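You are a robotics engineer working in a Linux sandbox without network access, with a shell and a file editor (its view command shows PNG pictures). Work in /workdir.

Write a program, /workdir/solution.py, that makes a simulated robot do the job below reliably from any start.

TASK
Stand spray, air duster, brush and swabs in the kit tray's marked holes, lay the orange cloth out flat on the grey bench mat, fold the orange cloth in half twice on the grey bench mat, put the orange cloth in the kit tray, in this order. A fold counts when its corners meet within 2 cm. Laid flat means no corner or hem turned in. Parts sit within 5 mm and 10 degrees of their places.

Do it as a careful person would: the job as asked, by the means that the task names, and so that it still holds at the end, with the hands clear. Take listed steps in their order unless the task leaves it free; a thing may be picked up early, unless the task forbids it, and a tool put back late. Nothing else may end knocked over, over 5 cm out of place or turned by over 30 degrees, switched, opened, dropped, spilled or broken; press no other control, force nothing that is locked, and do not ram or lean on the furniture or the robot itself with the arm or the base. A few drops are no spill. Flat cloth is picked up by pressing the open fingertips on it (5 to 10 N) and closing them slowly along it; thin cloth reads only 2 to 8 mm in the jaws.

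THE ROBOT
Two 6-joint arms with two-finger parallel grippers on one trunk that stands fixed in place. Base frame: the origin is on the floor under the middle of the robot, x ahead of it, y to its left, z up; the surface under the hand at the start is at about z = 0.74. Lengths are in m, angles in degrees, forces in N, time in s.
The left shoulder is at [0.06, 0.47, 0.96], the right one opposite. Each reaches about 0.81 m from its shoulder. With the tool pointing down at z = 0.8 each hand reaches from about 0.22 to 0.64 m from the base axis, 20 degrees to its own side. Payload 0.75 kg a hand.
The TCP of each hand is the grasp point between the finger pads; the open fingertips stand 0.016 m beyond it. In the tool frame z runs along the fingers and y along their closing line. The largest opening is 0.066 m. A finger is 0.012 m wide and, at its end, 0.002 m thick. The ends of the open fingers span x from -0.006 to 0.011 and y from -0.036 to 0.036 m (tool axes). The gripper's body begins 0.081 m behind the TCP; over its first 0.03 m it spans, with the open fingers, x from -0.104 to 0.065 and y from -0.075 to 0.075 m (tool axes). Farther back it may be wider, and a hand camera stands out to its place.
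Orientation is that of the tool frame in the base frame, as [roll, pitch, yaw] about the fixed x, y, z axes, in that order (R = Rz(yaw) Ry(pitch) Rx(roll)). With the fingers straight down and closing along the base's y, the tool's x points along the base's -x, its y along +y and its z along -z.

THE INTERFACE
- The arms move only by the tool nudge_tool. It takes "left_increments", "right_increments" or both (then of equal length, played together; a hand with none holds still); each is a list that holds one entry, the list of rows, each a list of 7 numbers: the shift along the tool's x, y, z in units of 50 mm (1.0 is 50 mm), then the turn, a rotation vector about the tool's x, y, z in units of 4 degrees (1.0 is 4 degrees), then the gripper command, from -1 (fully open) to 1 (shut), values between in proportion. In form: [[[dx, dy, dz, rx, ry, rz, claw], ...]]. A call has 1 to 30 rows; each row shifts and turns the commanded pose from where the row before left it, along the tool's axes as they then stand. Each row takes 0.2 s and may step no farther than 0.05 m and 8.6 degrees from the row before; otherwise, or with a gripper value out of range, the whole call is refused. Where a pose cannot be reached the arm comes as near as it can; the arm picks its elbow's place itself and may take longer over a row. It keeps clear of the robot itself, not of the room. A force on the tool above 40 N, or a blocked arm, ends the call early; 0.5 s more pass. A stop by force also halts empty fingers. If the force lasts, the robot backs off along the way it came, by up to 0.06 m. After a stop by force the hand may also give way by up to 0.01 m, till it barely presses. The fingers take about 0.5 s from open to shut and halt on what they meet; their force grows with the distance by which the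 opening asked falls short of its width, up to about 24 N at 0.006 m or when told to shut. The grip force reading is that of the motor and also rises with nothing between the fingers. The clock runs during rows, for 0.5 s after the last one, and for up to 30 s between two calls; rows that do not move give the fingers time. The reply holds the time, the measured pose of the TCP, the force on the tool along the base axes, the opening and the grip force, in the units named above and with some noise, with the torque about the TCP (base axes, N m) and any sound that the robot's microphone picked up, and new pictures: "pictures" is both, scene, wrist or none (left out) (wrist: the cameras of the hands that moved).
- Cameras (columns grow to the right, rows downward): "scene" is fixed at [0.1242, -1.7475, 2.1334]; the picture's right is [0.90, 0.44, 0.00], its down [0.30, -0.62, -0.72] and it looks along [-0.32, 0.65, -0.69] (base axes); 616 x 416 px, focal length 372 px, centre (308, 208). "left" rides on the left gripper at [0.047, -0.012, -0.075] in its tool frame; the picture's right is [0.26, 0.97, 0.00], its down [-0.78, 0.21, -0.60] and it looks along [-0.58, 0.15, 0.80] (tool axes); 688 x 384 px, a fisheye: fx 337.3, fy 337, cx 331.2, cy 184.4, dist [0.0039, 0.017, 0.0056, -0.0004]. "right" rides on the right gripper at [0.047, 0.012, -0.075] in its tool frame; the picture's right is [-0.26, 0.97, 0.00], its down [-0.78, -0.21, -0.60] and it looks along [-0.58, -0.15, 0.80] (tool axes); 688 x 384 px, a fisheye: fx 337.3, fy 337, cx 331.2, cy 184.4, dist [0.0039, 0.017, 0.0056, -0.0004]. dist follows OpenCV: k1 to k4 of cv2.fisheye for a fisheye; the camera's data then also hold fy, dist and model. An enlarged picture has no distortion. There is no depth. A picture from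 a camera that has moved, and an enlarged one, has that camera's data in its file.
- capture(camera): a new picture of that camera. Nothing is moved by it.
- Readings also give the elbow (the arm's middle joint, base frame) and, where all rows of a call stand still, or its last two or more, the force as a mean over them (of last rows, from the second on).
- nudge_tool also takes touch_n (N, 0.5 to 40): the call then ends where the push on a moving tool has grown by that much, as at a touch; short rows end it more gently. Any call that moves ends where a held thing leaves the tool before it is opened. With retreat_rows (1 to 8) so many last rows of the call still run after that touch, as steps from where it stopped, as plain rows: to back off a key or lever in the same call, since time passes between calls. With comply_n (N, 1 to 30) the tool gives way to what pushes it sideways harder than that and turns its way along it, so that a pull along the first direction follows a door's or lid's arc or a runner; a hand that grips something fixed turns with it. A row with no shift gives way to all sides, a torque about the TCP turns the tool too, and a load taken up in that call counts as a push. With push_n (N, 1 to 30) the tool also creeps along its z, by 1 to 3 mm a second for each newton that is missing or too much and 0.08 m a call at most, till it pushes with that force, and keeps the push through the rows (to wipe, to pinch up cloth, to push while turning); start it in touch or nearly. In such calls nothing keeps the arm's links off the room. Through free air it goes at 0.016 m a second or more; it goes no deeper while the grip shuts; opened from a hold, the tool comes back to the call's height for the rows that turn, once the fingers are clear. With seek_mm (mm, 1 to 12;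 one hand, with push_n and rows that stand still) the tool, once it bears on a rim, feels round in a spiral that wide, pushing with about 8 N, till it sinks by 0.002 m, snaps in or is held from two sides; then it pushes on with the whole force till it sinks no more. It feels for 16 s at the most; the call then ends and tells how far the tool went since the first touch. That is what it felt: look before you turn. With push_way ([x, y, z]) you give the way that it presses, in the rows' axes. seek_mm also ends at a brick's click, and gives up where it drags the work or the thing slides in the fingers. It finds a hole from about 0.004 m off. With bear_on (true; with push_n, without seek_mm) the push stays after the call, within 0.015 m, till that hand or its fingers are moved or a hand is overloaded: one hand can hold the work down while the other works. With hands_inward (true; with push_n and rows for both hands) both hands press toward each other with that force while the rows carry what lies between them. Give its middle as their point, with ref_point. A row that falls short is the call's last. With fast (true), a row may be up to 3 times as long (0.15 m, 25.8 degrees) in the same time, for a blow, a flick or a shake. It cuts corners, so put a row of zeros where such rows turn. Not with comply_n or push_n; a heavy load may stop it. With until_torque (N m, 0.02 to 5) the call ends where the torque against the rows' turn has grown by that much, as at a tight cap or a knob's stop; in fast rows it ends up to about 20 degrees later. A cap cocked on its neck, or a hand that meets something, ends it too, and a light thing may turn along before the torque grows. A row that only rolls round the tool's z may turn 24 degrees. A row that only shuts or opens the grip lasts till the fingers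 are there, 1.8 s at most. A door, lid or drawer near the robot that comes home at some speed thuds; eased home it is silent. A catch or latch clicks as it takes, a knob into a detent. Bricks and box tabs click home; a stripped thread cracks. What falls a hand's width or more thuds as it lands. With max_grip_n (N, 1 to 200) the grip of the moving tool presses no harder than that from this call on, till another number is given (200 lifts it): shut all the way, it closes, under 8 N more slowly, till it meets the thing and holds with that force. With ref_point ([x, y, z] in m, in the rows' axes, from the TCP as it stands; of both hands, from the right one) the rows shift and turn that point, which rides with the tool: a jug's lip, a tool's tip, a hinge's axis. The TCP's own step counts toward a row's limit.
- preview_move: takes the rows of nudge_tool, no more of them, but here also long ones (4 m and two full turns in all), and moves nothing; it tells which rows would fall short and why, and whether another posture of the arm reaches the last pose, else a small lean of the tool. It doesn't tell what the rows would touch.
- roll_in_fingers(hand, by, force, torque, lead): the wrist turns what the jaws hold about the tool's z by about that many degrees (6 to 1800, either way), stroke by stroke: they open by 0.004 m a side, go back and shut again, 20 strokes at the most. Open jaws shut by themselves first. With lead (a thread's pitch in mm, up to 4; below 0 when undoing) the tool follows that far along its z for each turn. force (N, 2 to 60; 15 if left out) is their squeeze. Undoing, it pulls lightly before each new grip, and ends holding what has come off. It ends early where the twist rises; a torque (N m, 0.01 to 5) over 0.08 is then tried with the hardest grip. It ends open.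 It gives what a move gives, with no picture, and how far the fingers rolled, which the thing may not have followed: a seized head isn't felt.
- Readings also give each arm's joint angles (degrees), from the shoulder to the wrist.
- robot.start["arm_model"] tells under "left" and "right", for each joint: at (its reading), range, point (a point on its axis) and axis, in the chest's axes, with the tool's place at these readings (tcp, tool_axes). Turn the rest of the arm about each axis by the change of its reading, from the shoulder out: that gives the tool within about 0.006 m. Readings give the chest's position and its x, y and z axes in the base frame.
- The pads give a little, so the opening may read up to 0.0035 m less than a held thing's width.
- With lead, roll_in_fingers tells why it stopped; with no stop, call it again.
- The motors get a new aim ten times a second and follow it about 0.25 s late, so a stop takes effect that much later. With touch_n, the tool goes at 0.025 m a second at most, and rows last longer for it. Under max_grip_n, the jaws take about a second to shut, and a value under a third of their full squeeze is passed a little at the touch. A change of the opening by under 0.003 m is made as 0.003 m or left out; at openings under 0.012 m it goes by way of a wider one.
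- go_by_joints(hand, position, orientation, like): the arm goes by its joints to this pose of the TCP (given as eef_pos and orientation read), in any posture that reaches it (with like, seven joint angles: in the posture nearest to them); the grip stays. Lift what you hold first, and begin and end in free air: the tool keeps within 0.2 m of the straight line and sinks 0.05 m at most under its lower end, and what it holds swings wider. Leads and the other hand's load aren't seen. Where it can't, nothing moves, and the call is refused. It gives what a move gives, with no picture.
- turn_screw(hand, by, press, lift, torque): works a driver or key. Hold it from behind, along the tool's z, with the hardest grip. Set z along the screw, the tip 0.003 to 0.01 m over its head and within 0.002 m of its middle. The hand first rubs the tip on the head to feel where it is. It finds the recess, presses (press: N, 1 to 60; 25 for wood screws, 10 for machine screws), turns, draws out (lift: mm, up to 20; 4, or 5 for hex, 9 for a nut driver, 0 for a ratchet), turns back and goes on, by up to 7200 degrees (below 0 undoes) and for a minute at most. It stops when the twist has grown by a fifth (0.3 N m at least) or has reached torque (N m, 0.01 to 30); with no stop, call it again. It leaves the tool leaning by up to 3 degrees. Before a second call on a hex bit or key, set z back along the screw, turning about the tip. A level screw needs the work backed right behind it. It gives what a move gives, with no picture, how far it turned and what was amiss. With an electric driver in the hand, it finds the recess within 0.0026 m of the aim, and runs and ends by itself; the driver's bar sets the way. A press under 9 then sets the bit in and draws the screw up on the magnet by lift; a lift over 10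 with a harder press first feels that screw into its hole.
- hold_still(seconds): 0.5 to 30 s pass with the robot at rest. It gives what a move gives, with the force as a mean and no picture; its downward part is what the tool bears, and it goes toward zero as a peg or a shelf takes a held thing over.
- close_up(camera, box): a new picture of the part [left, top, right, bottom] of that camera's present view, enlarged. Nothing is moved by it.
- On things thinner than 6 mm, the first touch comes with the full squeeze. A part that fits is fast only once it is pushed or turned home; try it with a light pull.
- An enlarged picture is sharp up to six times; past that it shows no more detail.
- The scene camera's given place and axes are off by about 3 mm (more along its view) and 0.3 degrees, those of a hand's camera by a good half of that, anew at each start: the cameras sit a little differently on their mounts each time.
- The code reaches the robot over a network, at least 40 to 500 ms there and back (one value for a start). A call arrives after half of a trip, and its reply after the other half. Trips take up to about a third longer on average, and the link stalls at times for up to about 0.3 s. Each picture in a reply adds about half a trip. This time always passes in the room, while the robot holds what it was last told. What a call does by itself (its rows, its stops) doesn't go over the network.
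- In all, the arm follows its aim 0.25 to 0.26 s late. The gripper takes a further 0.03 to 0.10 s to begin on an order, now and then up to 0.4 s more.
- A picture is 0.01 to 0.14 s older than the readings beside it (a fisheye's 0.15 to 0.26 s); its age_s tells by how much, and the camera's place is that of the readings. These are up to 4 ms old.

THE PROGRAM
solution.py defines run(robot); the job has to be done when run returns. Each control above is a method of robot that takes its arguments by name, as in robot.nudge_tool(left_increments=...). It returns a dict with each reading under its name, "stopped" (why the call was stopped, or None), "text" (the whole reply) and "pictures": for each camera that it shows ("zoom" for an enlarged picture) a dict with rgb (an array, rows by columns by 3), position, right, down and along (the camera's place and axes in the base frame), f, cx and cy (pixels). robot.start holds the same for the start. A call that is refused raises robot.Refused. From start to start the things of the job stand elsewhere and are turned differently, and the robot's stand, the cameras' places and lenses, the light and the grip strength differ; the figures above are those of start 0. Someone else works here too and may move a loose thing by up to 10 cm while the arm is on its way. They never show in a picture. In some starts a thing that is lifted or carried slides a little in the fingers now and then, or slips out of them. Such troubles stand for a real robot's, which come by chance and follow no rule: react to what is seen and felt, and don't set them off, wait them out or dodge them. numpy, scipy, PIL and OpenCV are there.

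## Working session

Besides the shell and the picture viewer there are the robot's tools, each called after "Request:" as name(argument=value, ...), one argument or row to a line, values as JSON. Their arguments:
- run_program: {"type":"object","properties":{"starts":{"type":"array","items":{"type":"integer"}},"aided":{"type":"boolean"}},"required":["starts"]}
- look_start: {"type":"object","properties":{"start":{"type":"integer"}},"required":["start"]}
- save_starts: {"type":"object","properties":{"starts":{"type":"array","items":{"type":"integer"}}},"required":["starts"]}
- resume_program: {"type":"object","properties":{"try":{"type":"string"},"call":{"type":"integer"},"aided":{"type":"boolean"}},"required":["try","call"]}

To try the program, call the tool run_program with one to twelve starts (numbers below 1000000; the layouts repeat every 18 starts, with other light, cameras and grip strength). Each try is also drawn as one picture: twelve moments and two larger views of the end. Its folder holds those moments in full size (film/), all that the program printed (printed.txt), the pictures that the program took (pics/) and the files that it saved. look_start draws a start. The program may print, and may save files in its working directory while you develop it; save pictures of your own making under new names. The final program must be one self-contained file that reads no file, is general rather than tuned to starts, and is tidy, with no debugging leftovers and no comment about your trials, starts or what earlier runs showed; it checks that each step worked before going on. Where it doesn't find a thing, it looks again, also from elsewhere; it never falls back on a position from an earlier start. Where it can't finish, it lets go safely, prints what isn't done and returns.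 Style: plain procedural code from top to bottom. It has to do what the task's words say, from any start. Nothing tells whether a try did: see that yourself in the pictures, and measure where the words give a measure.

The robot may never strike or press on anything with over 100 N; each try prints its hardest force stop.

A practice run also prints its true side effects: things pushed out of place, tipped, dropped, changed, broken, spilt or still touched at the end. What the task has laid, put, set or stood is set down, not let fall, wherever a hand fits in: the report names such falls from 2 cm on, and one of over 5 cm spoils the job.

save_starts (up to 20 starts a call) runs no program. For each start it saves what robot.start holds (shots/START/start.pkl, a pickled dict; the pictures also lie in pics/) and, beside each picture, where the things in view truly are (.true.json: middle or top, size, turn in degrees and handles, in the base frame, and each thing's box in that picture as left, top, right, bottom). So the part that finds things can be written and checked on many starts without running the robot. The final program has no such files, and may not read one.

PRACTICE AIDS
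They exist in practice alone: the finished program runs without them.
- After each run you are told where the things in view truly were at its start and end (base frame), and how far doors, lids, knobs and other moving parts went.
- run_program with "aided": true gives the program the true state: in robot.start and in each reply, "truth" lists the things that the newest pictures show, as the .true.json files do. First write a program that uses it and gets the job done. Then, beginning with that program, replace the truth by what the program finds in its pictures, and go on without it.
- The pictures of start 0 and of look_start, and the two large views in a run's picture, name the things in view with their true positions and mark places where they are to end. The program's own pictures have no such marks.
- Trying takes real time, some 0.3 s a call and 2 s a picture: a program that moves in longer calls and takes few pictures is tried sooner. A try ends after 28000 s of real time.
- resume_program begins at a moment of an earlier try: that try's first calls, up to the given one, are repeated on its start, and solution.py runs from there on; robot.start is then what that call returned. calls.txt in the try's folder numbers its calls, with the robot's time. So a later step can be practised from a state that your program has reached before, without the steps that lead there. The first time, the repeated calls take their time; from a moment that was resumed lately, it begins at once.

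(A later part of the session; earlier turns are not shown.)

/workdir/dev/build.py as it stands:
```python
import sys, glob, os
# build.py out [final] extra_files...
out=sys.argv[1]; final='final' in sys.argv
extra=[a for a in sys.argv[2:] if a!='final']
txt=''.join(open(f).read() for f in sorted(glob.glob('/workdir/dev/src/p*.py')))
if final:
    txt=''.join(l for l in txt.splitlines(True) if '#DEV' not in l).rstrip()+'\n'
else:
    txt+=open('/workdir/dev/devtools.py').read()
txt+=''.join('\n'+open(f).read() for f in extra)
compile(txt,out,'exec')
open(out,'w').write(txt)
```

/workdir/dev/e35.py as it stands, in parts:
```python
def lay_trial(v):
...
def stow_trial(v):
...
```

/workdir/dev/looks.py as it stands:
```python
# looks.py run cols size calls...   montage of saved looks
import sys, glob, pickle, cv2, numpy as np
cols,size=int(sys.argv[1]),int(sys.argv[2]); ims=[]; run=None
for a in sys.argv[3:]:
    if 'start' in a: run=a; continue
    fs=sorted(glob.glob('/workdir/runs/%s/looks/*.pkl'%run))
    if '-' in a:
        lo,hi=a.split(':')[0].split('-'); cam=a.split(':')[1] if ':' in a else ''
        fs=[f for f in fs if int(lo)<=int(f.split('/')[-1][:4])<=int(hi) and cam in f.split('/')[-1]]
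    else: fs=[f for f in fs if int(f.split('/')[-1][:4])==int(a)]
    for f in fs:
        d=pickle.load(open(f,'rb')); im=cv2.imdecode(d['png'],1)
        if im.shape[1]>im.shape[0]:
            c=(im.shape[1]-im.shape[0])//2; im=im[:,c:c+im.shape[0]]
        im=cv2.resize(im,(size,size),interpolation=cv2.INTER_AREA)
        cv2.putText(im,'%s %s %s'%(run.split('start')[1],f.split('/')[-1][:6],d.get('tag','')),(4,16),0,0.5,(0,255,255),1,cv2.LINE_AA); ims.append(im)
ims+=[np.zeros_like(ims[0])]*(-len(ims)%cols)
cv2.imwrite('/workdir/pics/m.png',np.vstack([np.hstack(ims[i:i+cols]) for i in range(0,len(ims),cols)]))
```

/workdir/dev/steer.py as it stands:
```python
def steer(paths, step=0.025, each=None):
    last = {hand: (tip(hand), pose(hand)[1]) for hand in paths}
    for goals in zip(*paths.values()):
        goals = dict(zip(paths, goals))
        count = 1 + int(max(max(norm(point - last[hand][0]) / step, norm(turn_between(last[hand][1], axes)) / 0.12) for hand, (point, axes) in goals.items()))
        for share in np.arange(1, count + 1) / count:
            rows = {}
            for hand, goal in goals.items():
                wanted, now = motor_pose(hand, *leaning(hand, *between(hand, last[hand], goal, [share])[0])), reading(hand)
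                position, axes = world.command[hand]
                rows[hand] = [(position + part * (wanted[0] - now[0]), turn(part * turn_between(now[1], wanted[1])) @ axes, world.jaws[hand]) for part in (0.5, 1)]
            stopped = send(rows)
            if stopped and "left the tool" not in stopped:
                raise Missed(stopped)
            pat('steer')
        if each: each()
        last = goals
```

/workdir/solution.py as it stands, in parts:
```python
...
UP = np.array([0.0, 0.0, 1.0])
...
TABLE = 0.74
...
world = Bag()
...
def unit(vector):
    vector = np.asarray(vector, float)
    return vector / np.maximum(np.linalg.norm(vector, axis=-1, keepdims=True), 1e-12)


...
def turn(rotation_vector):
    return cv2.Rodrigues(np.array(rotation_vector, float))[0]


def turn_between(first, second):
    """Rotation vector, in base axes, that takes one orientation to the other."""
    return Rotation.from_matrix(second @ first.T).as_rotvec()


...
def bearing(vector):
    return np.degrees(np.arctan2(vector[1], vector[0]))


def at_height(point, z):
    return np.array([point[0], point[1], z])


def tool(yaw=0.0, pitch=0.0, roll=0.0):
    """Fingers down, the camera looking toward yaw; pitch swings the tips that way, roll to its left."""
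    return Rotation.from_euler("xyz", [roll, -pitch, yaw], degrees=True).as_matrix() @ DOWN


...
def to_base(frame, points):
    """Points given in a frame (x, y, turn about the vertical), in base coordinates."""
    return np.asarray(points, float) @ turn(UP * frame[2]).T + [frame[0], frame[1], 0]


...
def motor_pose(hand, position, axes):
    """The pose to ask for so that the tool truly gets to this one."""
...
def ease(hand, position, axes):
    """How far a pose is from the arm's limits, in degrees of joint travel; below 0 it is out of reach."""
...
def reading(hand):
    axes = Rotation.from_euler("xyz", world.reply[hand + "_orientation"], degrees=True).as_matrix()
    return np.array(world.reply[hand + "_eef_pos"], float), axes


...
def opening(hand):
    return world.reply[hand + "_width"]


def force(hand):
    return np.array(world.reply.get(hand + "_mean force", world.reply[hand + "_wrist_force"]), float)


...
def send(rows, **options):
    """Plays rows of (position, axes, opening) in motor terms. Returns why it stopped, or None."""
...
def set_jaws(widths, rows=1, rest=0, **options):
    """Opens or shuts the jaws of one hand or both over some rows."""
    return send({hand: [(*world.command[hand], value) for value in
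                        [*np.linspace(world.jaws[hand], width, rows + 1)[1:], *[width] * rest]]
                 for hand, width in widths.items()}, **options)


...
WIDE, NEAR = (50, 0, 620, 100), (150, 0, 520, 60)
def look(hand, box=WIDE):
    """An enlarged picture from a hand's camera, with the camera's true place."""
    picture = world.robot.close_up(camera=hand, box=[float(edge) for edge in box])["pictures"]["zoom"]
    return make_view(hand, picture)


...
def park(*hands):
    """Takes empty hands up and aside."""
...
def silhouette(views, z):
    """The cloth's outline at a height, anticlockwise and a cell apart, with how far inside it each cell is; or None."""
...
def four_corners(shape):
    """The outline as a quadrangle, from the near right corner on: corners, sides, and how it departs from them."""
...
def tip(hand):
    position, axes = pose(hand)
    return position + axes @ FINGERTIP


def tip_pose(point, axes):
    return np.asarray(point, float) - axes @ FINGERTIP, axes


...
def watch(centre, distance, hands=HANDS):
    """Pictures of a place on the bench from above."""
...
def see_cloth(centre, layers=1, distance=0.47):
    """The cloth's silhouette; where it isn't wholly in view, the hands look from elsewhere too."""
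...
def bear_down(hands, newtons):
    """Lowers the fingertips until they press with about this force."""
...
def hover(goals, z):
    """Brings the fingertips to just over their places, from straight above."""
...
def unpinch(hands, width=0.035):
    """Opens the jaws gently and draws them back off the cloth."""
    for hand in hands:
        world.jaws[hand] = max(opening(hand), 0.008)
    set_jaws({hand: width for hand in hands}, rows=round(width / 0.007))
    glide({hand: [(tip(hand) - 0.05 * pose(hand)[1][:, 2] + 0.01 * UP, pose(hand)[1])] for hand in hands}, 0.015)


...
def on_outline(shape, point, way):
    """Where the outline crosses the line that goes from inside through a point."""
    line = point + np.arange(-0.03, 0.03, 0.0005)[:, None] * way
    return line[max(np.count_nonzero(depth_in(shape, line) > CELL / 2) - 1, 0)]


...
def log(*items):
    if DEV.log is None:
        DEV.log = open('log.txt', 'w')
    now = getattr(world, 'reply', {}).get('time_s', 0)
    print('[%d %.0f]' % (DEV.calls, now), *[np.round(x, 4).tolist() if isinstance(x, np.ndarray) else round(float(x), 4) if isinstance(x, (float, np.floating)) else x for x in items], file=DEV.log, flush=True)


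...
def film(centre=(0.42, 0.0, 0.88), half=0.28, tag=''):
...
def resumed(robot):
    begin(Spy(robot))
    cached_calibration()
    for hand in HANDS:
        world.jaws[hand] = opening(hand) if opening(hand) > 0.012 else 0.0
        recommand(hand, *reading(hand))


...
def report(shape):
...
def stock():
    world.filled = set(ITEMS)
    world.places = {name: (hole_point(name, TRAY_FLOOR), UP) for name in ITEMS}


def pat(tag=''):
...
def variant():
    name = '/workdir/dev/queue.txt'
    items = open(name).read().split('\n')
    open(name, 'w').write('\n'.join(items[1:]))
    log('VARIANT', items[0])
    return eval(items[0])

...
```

```bash
cd /workdir; for r in 072 073 074; do grep -v " cloth \[" runs/${r}_start4/log.txt | cut -c1-170 | awk 'NR<8 || NR%3==0 || /released|SEEN|TRUE|STOP/'; echo; done
```

```text
[2 505] VARIANT dict(stow=dict(drift=0.8, way=[(-0.02, 0.22, 0.785), (-0.035, 0.15, 0.81), (-0.035, 0.06, 0.81), (-0.035, 0.0, 0.785), (-0.035, -0.03, 0.762), (-0.035, -0
[5 512] SEEN cover 0.27 mid [421, 41] sides [165, 156, 152, 153] diag [218, 224] bends [66, 71, 73, 71] dent 2 bulge 6 turn 6 
[5 512]   TRUE 0.27 top 0.772 sides [5, 1, 6, 5] diag [6, 5] [[483, 124, 743], [487, 127, 748], [488, 128, 754], [482, 129, 759]] SPREAD 6
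[5 512] PAT before K [485, 127, 751] x [-2, 2, 3, -3] y [-3, 0, 1, 2] z [3, 8, 14, 19] SPREAD 6 0.27 0.772 tips [[413, 133, 967], [415, -58, 971]]
[16 526] swept 0.0103 [1.7079, 43.3082, 7.4991] [-5.9, -9.8, 13.1]
[16 526] PAT swept K [485, 127, 751] x [-2, 2, 3, -3] y [-3, 0, 1, 2] z [3, 8, 14, 20] SPREAD 6 0.23 0.786 tips [[318, 299, 1018], [435, 4, 747]]
[18 528] PAT steer K [485, 122, 751] x [-2, 2, 3, -3] y [2, 1, -2, -2] z [3, 8, 14, 20] SPREAD 6 0.23 0.787 tips [[318, 299, 1018], [424, -4, 749]]
[21 530] PAT steer K [480, 77, 751] x [1, 2, 1, -4] y [10, -3, -6, -2] z [3, 8, 14, 20] SPREAD 15 0.22 0.811 tips [[318, 299, 1018], [391, -28, 782]]
[24 533] PAT steer K [455, -3, 751] x [4, 1, -1, -5] y [9, -3, -6, -1] z [3, 8, 14, 20] SPREAD 15 0.22 0.814 tips [[318, 300, 1018], [337, -74, 787]]
[28 537] PAT steer K [418, -62, 751] x [2, 1, 0, -4] y [9, -3, -6, 0] z [3, 8, 14, 19] SPREAD 15 0.2 0.838 tips [[318, 300, 1018], [322, -143, 810]]
[32 540] PAT steer K [396, -104, 751] x [0, 2, 2, -4] y [9, -3, -6, -1] z [3, 8, 14, 18] SPREAD 15 0.2 0.84 tips [[318, 300, 1018], [322, -211, 812]]
[36 543] PAT steer K [395, -160, 772] x [-2, 1, 3, -2] y [10, -1, -6, -3] z [8, 29, 42, 47] SPREAD 16 0.22 0.821 tips [[318, 300, 1018], [321, -274, 794]]
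[40 546] PAT steer K [388, -196, 766] x [-3, 2, 4, -3] y [10, -1, -7, -2] z [29, 21, 24, 31] SPREAD 17 0.23 0.789 tips [[318, 300, 1018], [323, -324, 761]]
[46 553] PAT released K [383, -217, 755] x [-5, 2, 6, -2] y [18, -2, -10, -7] z [7, 11, 19, 24] SPREAD 30 0.27 0.781 tips [[318, 300, 1018], [314, -368, 807]]
[48 555] SEEN cover 0.27 mid [322, -297] sides [153, 176, 150, 141] diag [212, 225] bends [57, 64, 78, 51] dent 0 bulge 12 turn 9 
[48 555]   TRUE 0.27 top 0.781 sides [21, 9, 9, 25] diag [30, 6] [[377, -199, 747], [384, -219, 751], [388, -227, 759], [380, -224, 764]] SPREAD 30
[48 555] PAT end K [383, -217, 755] x [-5, 2, 6, -2] y [18, -2, -10, -7] z [7, 11, 19, 24] SPREAD 30 0.27 0.781 tips [[318, 300, 1018], [270, -337, 1032]]

[2 505] VARIANT dict(stow=dict(drift=0.95, inset=0.014, way=[(-0.02, 0.22, 0.785), (-0.035, 0.15, 0.81), (-0.035, 0.06, 0.81), (-0.035, 0.0, 0.785), (-0.035, -0.03, 0.762
[5 512] SEEN cover 0.27 mid [421, 41] sides [163, 155, 153, 155] diag [219, 224] bends [67, 70, 74, 71] dent 2 bulge 5 turn 6 
[5 512]   TRUE 0.27 top 0.772 sides [5, 1, 6, 5] diag [6, 5] [[483, 124, 743], [487, 127, 748], [488, 128, 754], [482, 129, 759]] SPREAD 6
[5 512] PAT before K [485, 127, 751] x [-2, 2, 3, -3] y [-3, 0, 1, 2] z [3, 8, 14, 19] SPREAD 6 0.27 0.772 tips [[413, 132, 967], [416, -57, 973]]
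[15 525] swept 0.0065 [-0.3732, 45.2039, 7.1054] [-7.0, -10.2, 10.7]
[15 525] PAT swept K [485, 128, 751] x [-2, 2, 3, -4] y [-4, 0, 1, 2] z [3, 8, 14, 19] SPREAD 7 0.24 0.777 tips [[319, 299, 1018], [433, 6, 747]]
[17 526] PAT steer K [485, 127, 751] x [-1, 3, 4, -5] y [-3, 1, 1, 0] z [3, 8, 14, 20] SPREAD 9 0.24 0.779 tips [[318, 299, 1017], [422, -3, 749]]
[20 529] PAT steer K [484, 99, 752] x [-1, 3, 4, -7] y [25, 21, -24, -22] z [3, 7, 15, 21] SPREAD 49 0.26 0.804 tips [[318, 299, 1017], [391, -28, 781]]
[23 532] PAT steer K [458, 48, 752] x [1, 4, 3, -7] y [52, 48, -52, -47] z [3, 7, 15, 21] SPREAD 104 0.29 0.809 tips [[318, 299, 1017], [337, -73, 787]]
[27 536] PAT steer K [411, -9, 751] x [-10, -6, 13, 3] y [52, 48, -52, -47] z [3, 7, 15, 20] SPREAD 106 0.27 0.833 tips [[318, 299, 1018], [323, -143, 811]]
[31 539] PAT steer K [383, -57, 751] x [-22, -16, 24, 13] y [49, 46, -49, -47] z [3, 7, 15, 20] SPREAD 108 0.28 0.833 tips [[318, 299, 1018], [323, -209, 812]]
[35 542] PAT steer K [365, -102, 764] x [-36, -27, 37, 26] y [53, 47, -50, -51] z [3, 8, 37, 47] SPREAD 126 0.28 0.815 tips [[318, 299, 1018], [322, -274, 793]]
[39 545] PAT steer K [357, -152, 765] x [-43, -32, 42, 33] y [58, 48, -51, -55] z [3, 9, 40, 49] SPREAD 138 0.29 0.799 tips [[318, 300, 1018], [323, -323, 762]]
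[45 552] PAT released K [347, -180, 758] x [-50, -36, 47, 39] y [53, 43, -48, -48] z [3, 13, 21, 34] SPREAD 140 0.32 0.781 tips [[318, 300, 1018], [313, -363, 805]]
[47 554] SEEN cover 0.33 mid [322, -258] sides [111, 190, 127, 216] diag [211, 256] bends [45, 67, 24, 17] dent 4 bulge 51 turn -1 
[47 554]   TRUE 0.32 top 0.781 sides [17, 123, 8, 135] diag [140, 118] [[297, -127, 743], [311, -138, 753], [394, -228, 761], [386, -228, 774]] SPREAD 140
[47 554] PAT end K [347, -180, 758] x [-50, -36, 47, 39] y [53, 43, -48, -48] z [3, 13, 21, 34] SPREAD 140 0.32 0.781 tips [[318, 300, 1018], [272, -339, 1032]]

[2 505] VARIANT dict(stow=dict(drift=0.65, way=[(-0.02, 0.22, 0.785), (-0.035, 0.15, 0.81), (-0.035, 0.06, 0.81), (-0.035, 0.0, 0.80), (-0.035, -0.03, 0.785), (-0.035, -0
[5 512] SEEN cover 0.27 mid [421, 41] sides [163, 155, 153, 155] diag [219, 224] bends [67, 70, 74, 71] dent 2 bulge 5 turn 7 
[5 512]   TRUE 0.27 top 0.772 sides [5, 1, 6, 5] diag [6, 5] [[483, 124, 743], [487, 127, 748], [488, 128, 754], [482, 129, 759]] SPREAD 6
[5 512] PAT before K [485, 127, 751] x [-2, 2, 3, -3] y [-3, 0, 1, 2] z [3, 8, 14, 19] SPREAD 6 0.27 0.772 tips [[413, 132, 967], [416, -57, 973]]
[14 524] swept 0.0084 [-1.2382, 39.0877, 7.5541] [-2.6, -4.7, 7.3]
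[14 524] PAT swept K [485, 126, 751] x [-2, 3, 3, -3] y [-2, 1, 1, 1] z [3, 8, 14, 20] SPREAD 5 0.25 0.789 tips [[319, 299, 1017], [432, 0, 748]]
[16 526] PAT steer K [485, 123, 752] x [-1, 3, 3, -5] y [1, 4, -1, -5] z [3, 8, 14, 21] SPREAD 11 0.25 0.789 tips [[319, 299, 1017], [420, -9, 750]]
[19 528] PAT steer K [483, 98, 752] x [-3, 0, 6, -4] y [25, 27, -24, -27] z [3, 8, 15, 21] SPREAD 54 0.27 0.812 tips [[318, 299, 1017], [392, -33, 781]]
[22 531] PAT steer K [455, 44, 752] x [0, 4, 3, -7] y [40, 41, -40, -40] z [3, 8, 15, 20] SPREAD 81 0.27 0.817 tips [[318, 299, 1017], [338, -73, 786]]
[26 534] PAT steer K [407, -14, 752] x [-8, -5, 11, 2] y [39, 41, -40, -40] z [3, 8, 15, 20] SPREAD 82 0.26 0.841 tips [[318, 300, 1017], [322, -142, 811]]
[30 538] PAT steer K [377, -60, 751] x [-19, -16, 21, 13] y [37, 40, -38, -39] z [3, 8, 14, 20] SPREAD 85 0.26 0.842 tips [[318, 300, 1017], [322, -210, 811]]
[34 541] PAT steer K [363, -112, 769] x [-25, -18, 24, 18] y [37, 35, -35, -38] z [3, 5, 50, 57] SPREAD 87 0.26 0.833 tips [[318, 300, 1017], [322, -274, 803]]
[38 544] PAT steer K [364, -165, 762] x [-34, -22, 31, 25] y [43, 36, -40, -40] z [3, 6, 37, 44] SPREAD 105 0.26 0.819 tips [[318, 300, 1017], [324, -322, 789]]
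[44 551] PAT released K [355, -190, 772] x [-38, -24, 34, 27] y [42, 38, -40, -41] z [22, 27, 37, 44] SPREAD 109 0.29 0.787 tips [[318, 300, 1018], [314, -363, 819]]
[46 553] SEEN cover 0.31 mid [325, -269] sides [110, 216, 140, 167] diag [233, 221] bends [51, 67, 10, 26] dent 0 bulge 37 turn 0 
[46 553]   TRUE 0.29 top 0.787 sides [15, 97, 7, 105] diag [109, 94] [[318, -148, 762], [332, -152, 767], [389, -230, 777], [382, -231, 784]] SPREAD 109
[46 553] PAT end K [355, -190, 772] x [-38, -24, 34, 27] y [42, 38, -40, -41] z [22, 27, 37, 44] SPREAD 109 0.29 0.787 tips [[318, 300, 1018], [269, -338, 1032]]
```

```bash
cd /workdir; ls runs/074_start4/looks runs/069_start4/looks | head -50; python3 dev/looks.py 4 420 069_start4 16-28 072_start4 16-29 074_start4 14-27
```

```text
runs/069_start4/looks:
0004_left.pkl
0005_right.pkl
0016_right.pkl
0019_scene.pkl
0024_scene.pkl
0028_scene.pkl
0033_scene.pkl
0037_scene.pkl
0040_scene.pkl
0042_scene.pkl
0046_right.pkl

runs/074_start4/looks:
0004_left.pkl
0005_right.pkl
0015_right.pkl
0018_scene.pkl
0023_scene.pkl
0027_scene.pkl
0032_scene.pkl
0036_scene.pkl
0039_scene.pkl
0042_scene.pkl
0046_right.pkl
```

View /workdir/pics/m.png

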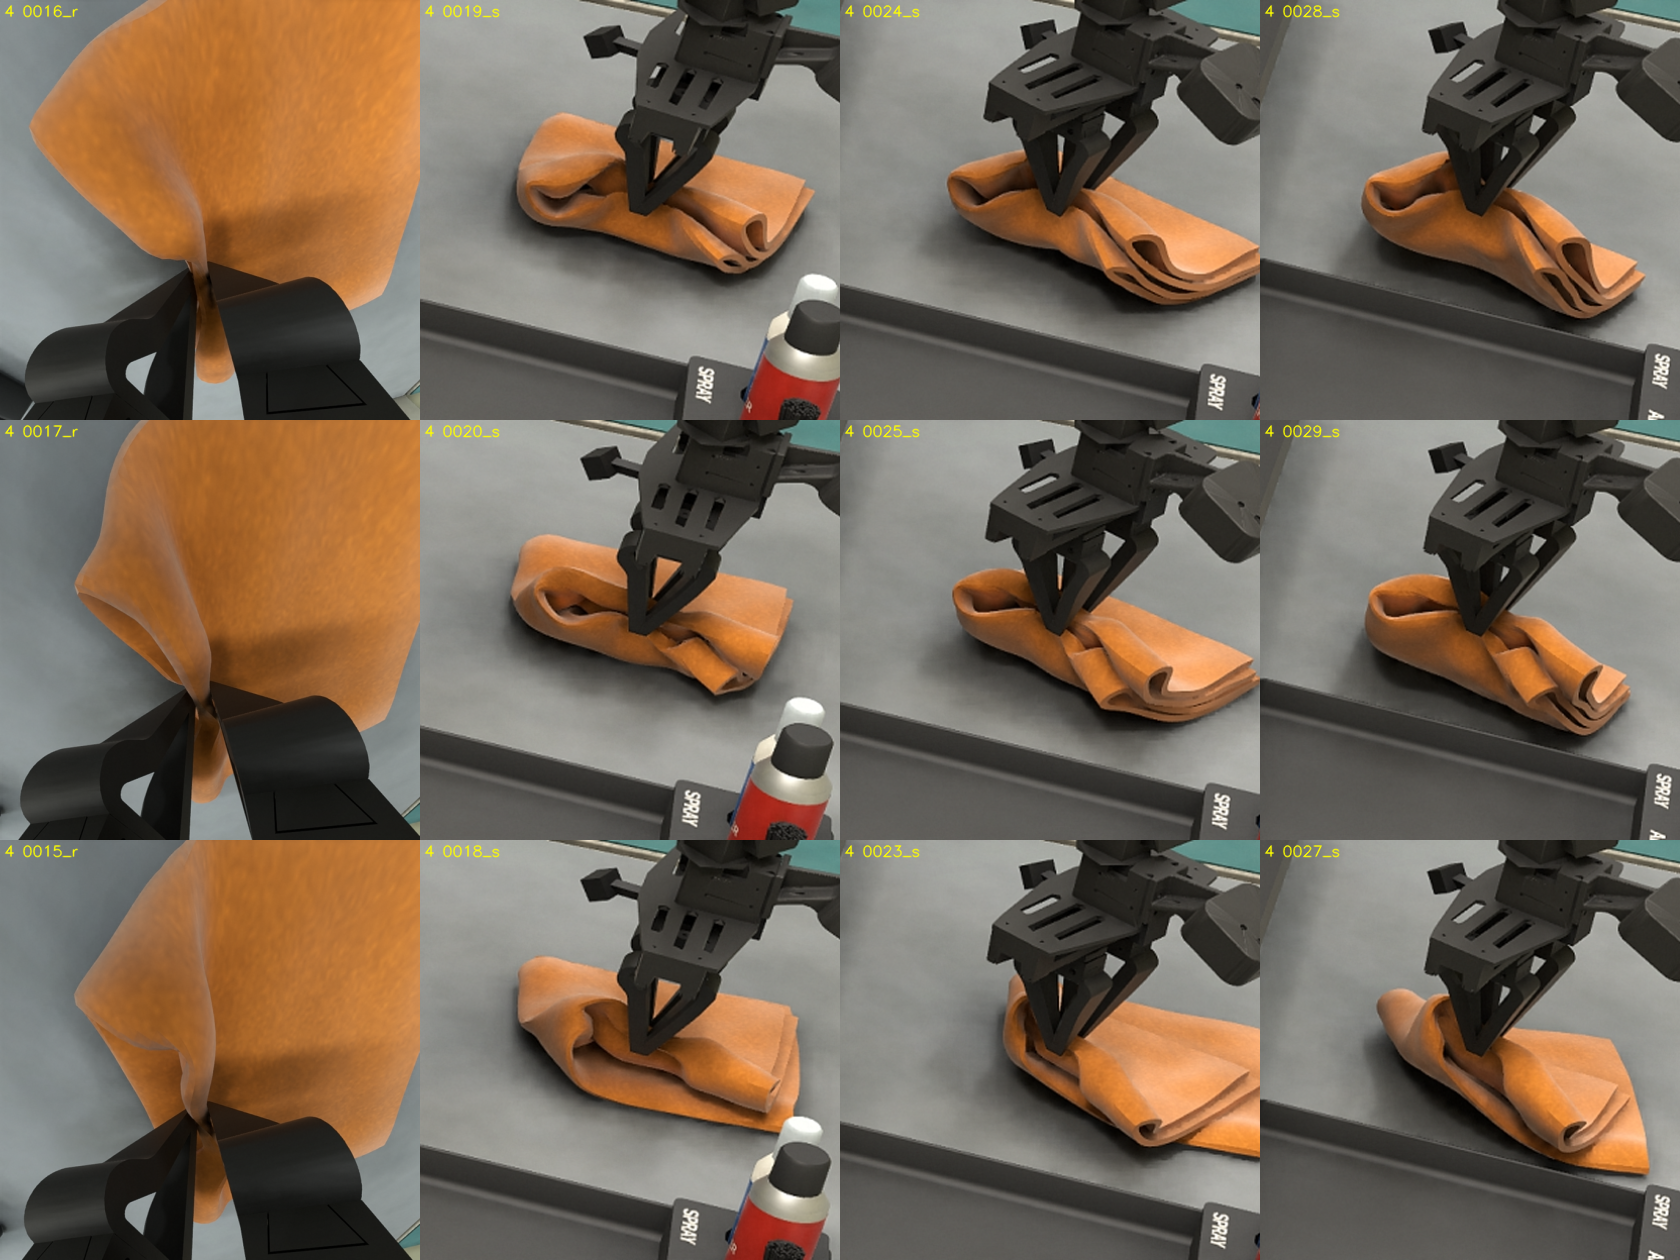

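```bash
cd /workdir
cat > dev/e36.py <<'E'
def scoop_trial(v):
    shape = see_cloth((0.44, 0.04), 3, 0.34)
    pat('before')
    hand = 'right'
    corners = four_corners(shape).corners
    ahead = np.cross(unit(corners[1] - corners[0]), UP)
    edge = on_outline(shape, corners[:2].mean(0), ahead)
    yaw = bearing(ahead) % 360 - 270
    park('left')
    def place(inset, up, width, roll):
        across = -ahead * np.cos(np.radians(roll)) + UP * np.sin(np.radians(roll))
        return edge - inset * ahead + up * UP + (width / 2 + 0.001) * across, tool(yaw, 0, roll)
    rows = v['rows']
    world.jaws[hand] = rows[0][2]
    point, axes = place(*rows[0])
    log('ease', [round(ease(hand, *tip_pose(*place(*row)))) for row in rows])
    hover({hand: (point, axes)}, point[2] + 0.003)
    bear_down([hand], v.get('push', 4))
    log('down', (tip(hand) - point) * 1000, force(hand))
    look(hand, WIDE)
    for before, row in zip(rows, rows[1:]):
        first, second, now = motor_pose(hand, *tip_pose(*place(*before))), motor_pose(hand, *tip_pose(*place(*row))), reading(hand)
        shift = at_height(second[0] - now[0], second[0][2] - first[0][2])
        position, axes = world.command[hand]
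        send({hand: [(position + part * shift, turn(part * turn_between(now[1], second[1])) @ axes, before[2] + part * (row[2] - before[2])) for part in (0.34, 0.67, 1)]})
        if row[1] == 0: bear_down([hand], v.get('push', 4))
        log('row', row, (tip(hand) - place(*row)[0]) * 1000, opening(hand), force(hand))
        film(tip(hand), 0.1)
    set_jaws({hand: 0.0}, rest=2)
    log('swept', opening(hand), (tip(hand) - edge) * 1000, force(hand))
    pat('swept')
    look(hand, WIDE)
    way = [to_base(world.tray, point[:3]) for point in v['way']]
    rolls = [v['way'][0][3]] + [point[3] for point in v['way']]
    way.insert(0, at_height(tip(hand) + 0.03 * unit(way[0] - tip(hand)), tip(hand)[2] + 0.02))
    path, tail = [], tip(hand) - 0.1 * ahead
    for first, second, roll in zip([tip(hand)] + way, way, rolls):
        for point in np.linspace(first, second, 20):
            ahead = unit(at_height(point - tail, 0))
            tail = point - 0.1 * ahead
        path.append((second, tool(bearing(ahead) % 360 - 270, 0, roll)))
    log('ease', [round(ease(hand, *tip_pose(*each))) for each in path])
    steer({hand: path}, 0.03, lambda: film(tip(hand), 0.13))
    unpinch([hand], 0.03)
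    pat('released')
    views = watch(to_base(world.tray, (-0.04, 0.06, 0)), 0.4, [hand])
    report(silhouette(views, TABLE + 0.016))
    pat('end')


def run(robot):
    resumed(robot)
    stock()
    v = variant()
    if 'lay' in v: lay_trial(v['lay'])
    if 'stow' in v: stow_trial(v['stow'])
    if 'scoop' in v: scoop_trial(v['scoop'])
E
cat > dev/queue.txt <<'E'
dict(scoop=dict(rows=[(-0.01, 0, 0.046, 35), (0.0, 0, 0.04, 35), (0.008, 0, 0.031, 35), (0.016, 0, 0.022, 35), (0.024, 0.002, 0.013, 35)], way=[(-0.02, 0.22, 0.775, 30), (-0.035, 0.15, 0.80, 30), (-0.035, 0.06, 0.80, 30), (-0.035, 0.0, 0.78, 28), (-0.035, -0.03, 0.762, 25), (-0.035, -0.06, 0.757, 25)]))
dict(scoop=dict(rows=[(-0.01, 0, 0.054, 16), (0.002, 0, 0.043, 20), (0.012, 0, 0.033, 25), (0.022, 0, 0.023, 30), (0.031, 0, 0.013, 30)], way=[(-0.02, 0.22, 0.775, 25), (-0.035, 0.15, 0.80, 20), (-0.035, 0.06, 0.80, 20), (-0.035, 0.0, 0.78, 15), (-0.035, -0.03, 0.762, 15), (-0.035, -0.06, 0.757, 15)]))
E
python3 dev/build.py solution.py dev/steer.py dev/e35.py dev/e36.py
```

```text
(no output)
```

Request:
resume_program(
  try="070_start4",
  call=374,
  aided=true,
)

```text
start 4: the program ran to its end; ended at 558 s after 54 calls; force stops 0; side effects: none; picture: runs/075_start4/film.png
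truly, at the start (base frame, m): screen spray bottle middle [0.259, 0.098, 0.795], turned 136.0 degrees; air duster can middle [0.602, 0.207, 0.802], turned -110.0 degrees; keyboard brush middle [0.29, 0.163, 0.788], turned -58.0 degrees; swab tube middle [0.378, 0.142, 0.783], turned -144.0 degrees; orange cloth middle [0.449, -0.031, 0.759], its own corners [[0.348, 0.009, 0.767], [0.433, -0.053, 0.743], [0.527, -0.183, 0.748], [0.535, 0.1, 0.745]], 38% lying open; grey bench mat top [0.484, -0.048, 0.74], turned -90.0 degrees; kit tray top [0.315, -0.29, 0.744], turned -90.0 degrees; kit tray middle [0.355, -0.29, 0.757], turned -90.0 degrees
truly, at the end (base frame, m): screen spray bottle middle [0.473, -0.211, 0.799], turned 98.0 degrees; air duster can middle [0.471, -0.267, 0.806], turned -105.0 degrees; keyboard brush middle [0.471, -0.323, 0.792], turned -67.0 degrees; swab tube middle [0.471, -0.371, 0.787], turned -132.0 degrees; orange cloth middle [0.317, -0.281, 0.756], its own corners [[0.39, -0.203, 0.747], [0.396, -0.208, 0.748], [0.401, -0.216, 0.758], [0.386, -0.214, 0.765]], 27% lying open; kit tray top [0.315, -0.29, 0.744], turned -90.0 degrees; kit tray middle [0.355, -0.29, 0.757], turned -90.0 degrees; key cap middle [0.275, -0.527, 0.757], turned 0.0 degrees; key cap middle [0.315, -0.527, 0.757], turned -90.0 degrees; key cap middle [0.355, -0.527, 0.757], turned -90.0 degrees; key cap middle [0.395, -0.527, 0.757], turned -90.0 degrees; key cap middle [0.275, -0.565, 0.757], turned -90.0 degrees; key cap middle [0.315, -0.565, 0.757], turned -90.0 degrees; key cap middle [0.355, -0.565, 0.757], turned 0.0 degrees; key cap middle [0.435, -0.527, 0.757], turned -90.0 degrees; white drying board middle [0.355, -0.565, 0.749], turned -90.0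 degrees
```

Request:
resume_program(
  try="070_start4",
  call=374,
  aided=true,
)

```text
start 4: the program ran to its end; ended at 556 s after 53 calls; force stops 0; side effects: none; picture: runs/076_start4/film.png
truly, at the start (base frame, m): screen spray bottle middle [0.259, 0.098, 0.795], turned 136.0 degrees; air duster can middle [0.602, 0.207, 0.802], turned -110.0 degrees; keyboard brush middle [0.29, 0.163, 0.788], turned -58.0 degrees; swab tube middle [0.378, 0.142, 0.783], turned -144.0 degrees; orange cloth middle [0.449, -0.031, 0.759], its own corners [[0.348, 0.009, 0.767], [0.433, -0.053, 0.743], [0.527, -0.183, 0.748], [0.535, 0.1, 0.745]], 38% lying open; grey bench mat top [0.484, -0.048, 0.74], turned -90.0 degrees; kit tray top [0.315, -0.29, 0.744], turned -90.0 degrees; kit tray middle [0.355, -0.29, 0.757], turned -90.0 degrees
truly, at the end (base frame, m): screen spray bottle middle [0.473, -0.211, 0.799], turned 98.0 degrees; air duster can middle [0.471, -0.267, 0.806], turned -105.0 degrees; keyboard brush middle [0.471, -0.323, 0.792], turned -67.0 degrees; swab tube middle [0.471, -0.371, 0.787], turned -132.0 degrees; orange cloth middle [0.316, -0.298, 0.757], its own corners [[0.379, -0.214, 0.747], [0.387, -0.222, 0.747], [0.394, -0.229, 0.756], [0.388, -0.227, 0.764]], 26% lying open; kit tray top [0.315, -0.29, 0.744], turned -90.0 degrees; kit tray middle [0.355, -0.29, 0.757], turned -90.0 degrees; key cap middle [0.275, -0.527, 0.757], turned 0.0 degrees; key cap middle [0.315, -0.527, 0.757], turned -90.0 degrees; key cap middle [0.355, -0.527, 0.757], turned -90.0 degrees; key cap middle [0.395, -0.527, 0.757], turned -90.0 degrees; key cap middle [0.275, -0.565, 0.757], turned -90.0 degrees; key cap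 middle [0.315, -0.565, 0.757], turned -90.0 degrees; key cap middle [0.355, -0.565, 0.757], turned 0.0 degrees; key cap middle [0.435, -0.527, 0.757], turned -90.0 degrees; white drying board middle [0.355, -0.565, 0.749], turned -90.0 degrees
```

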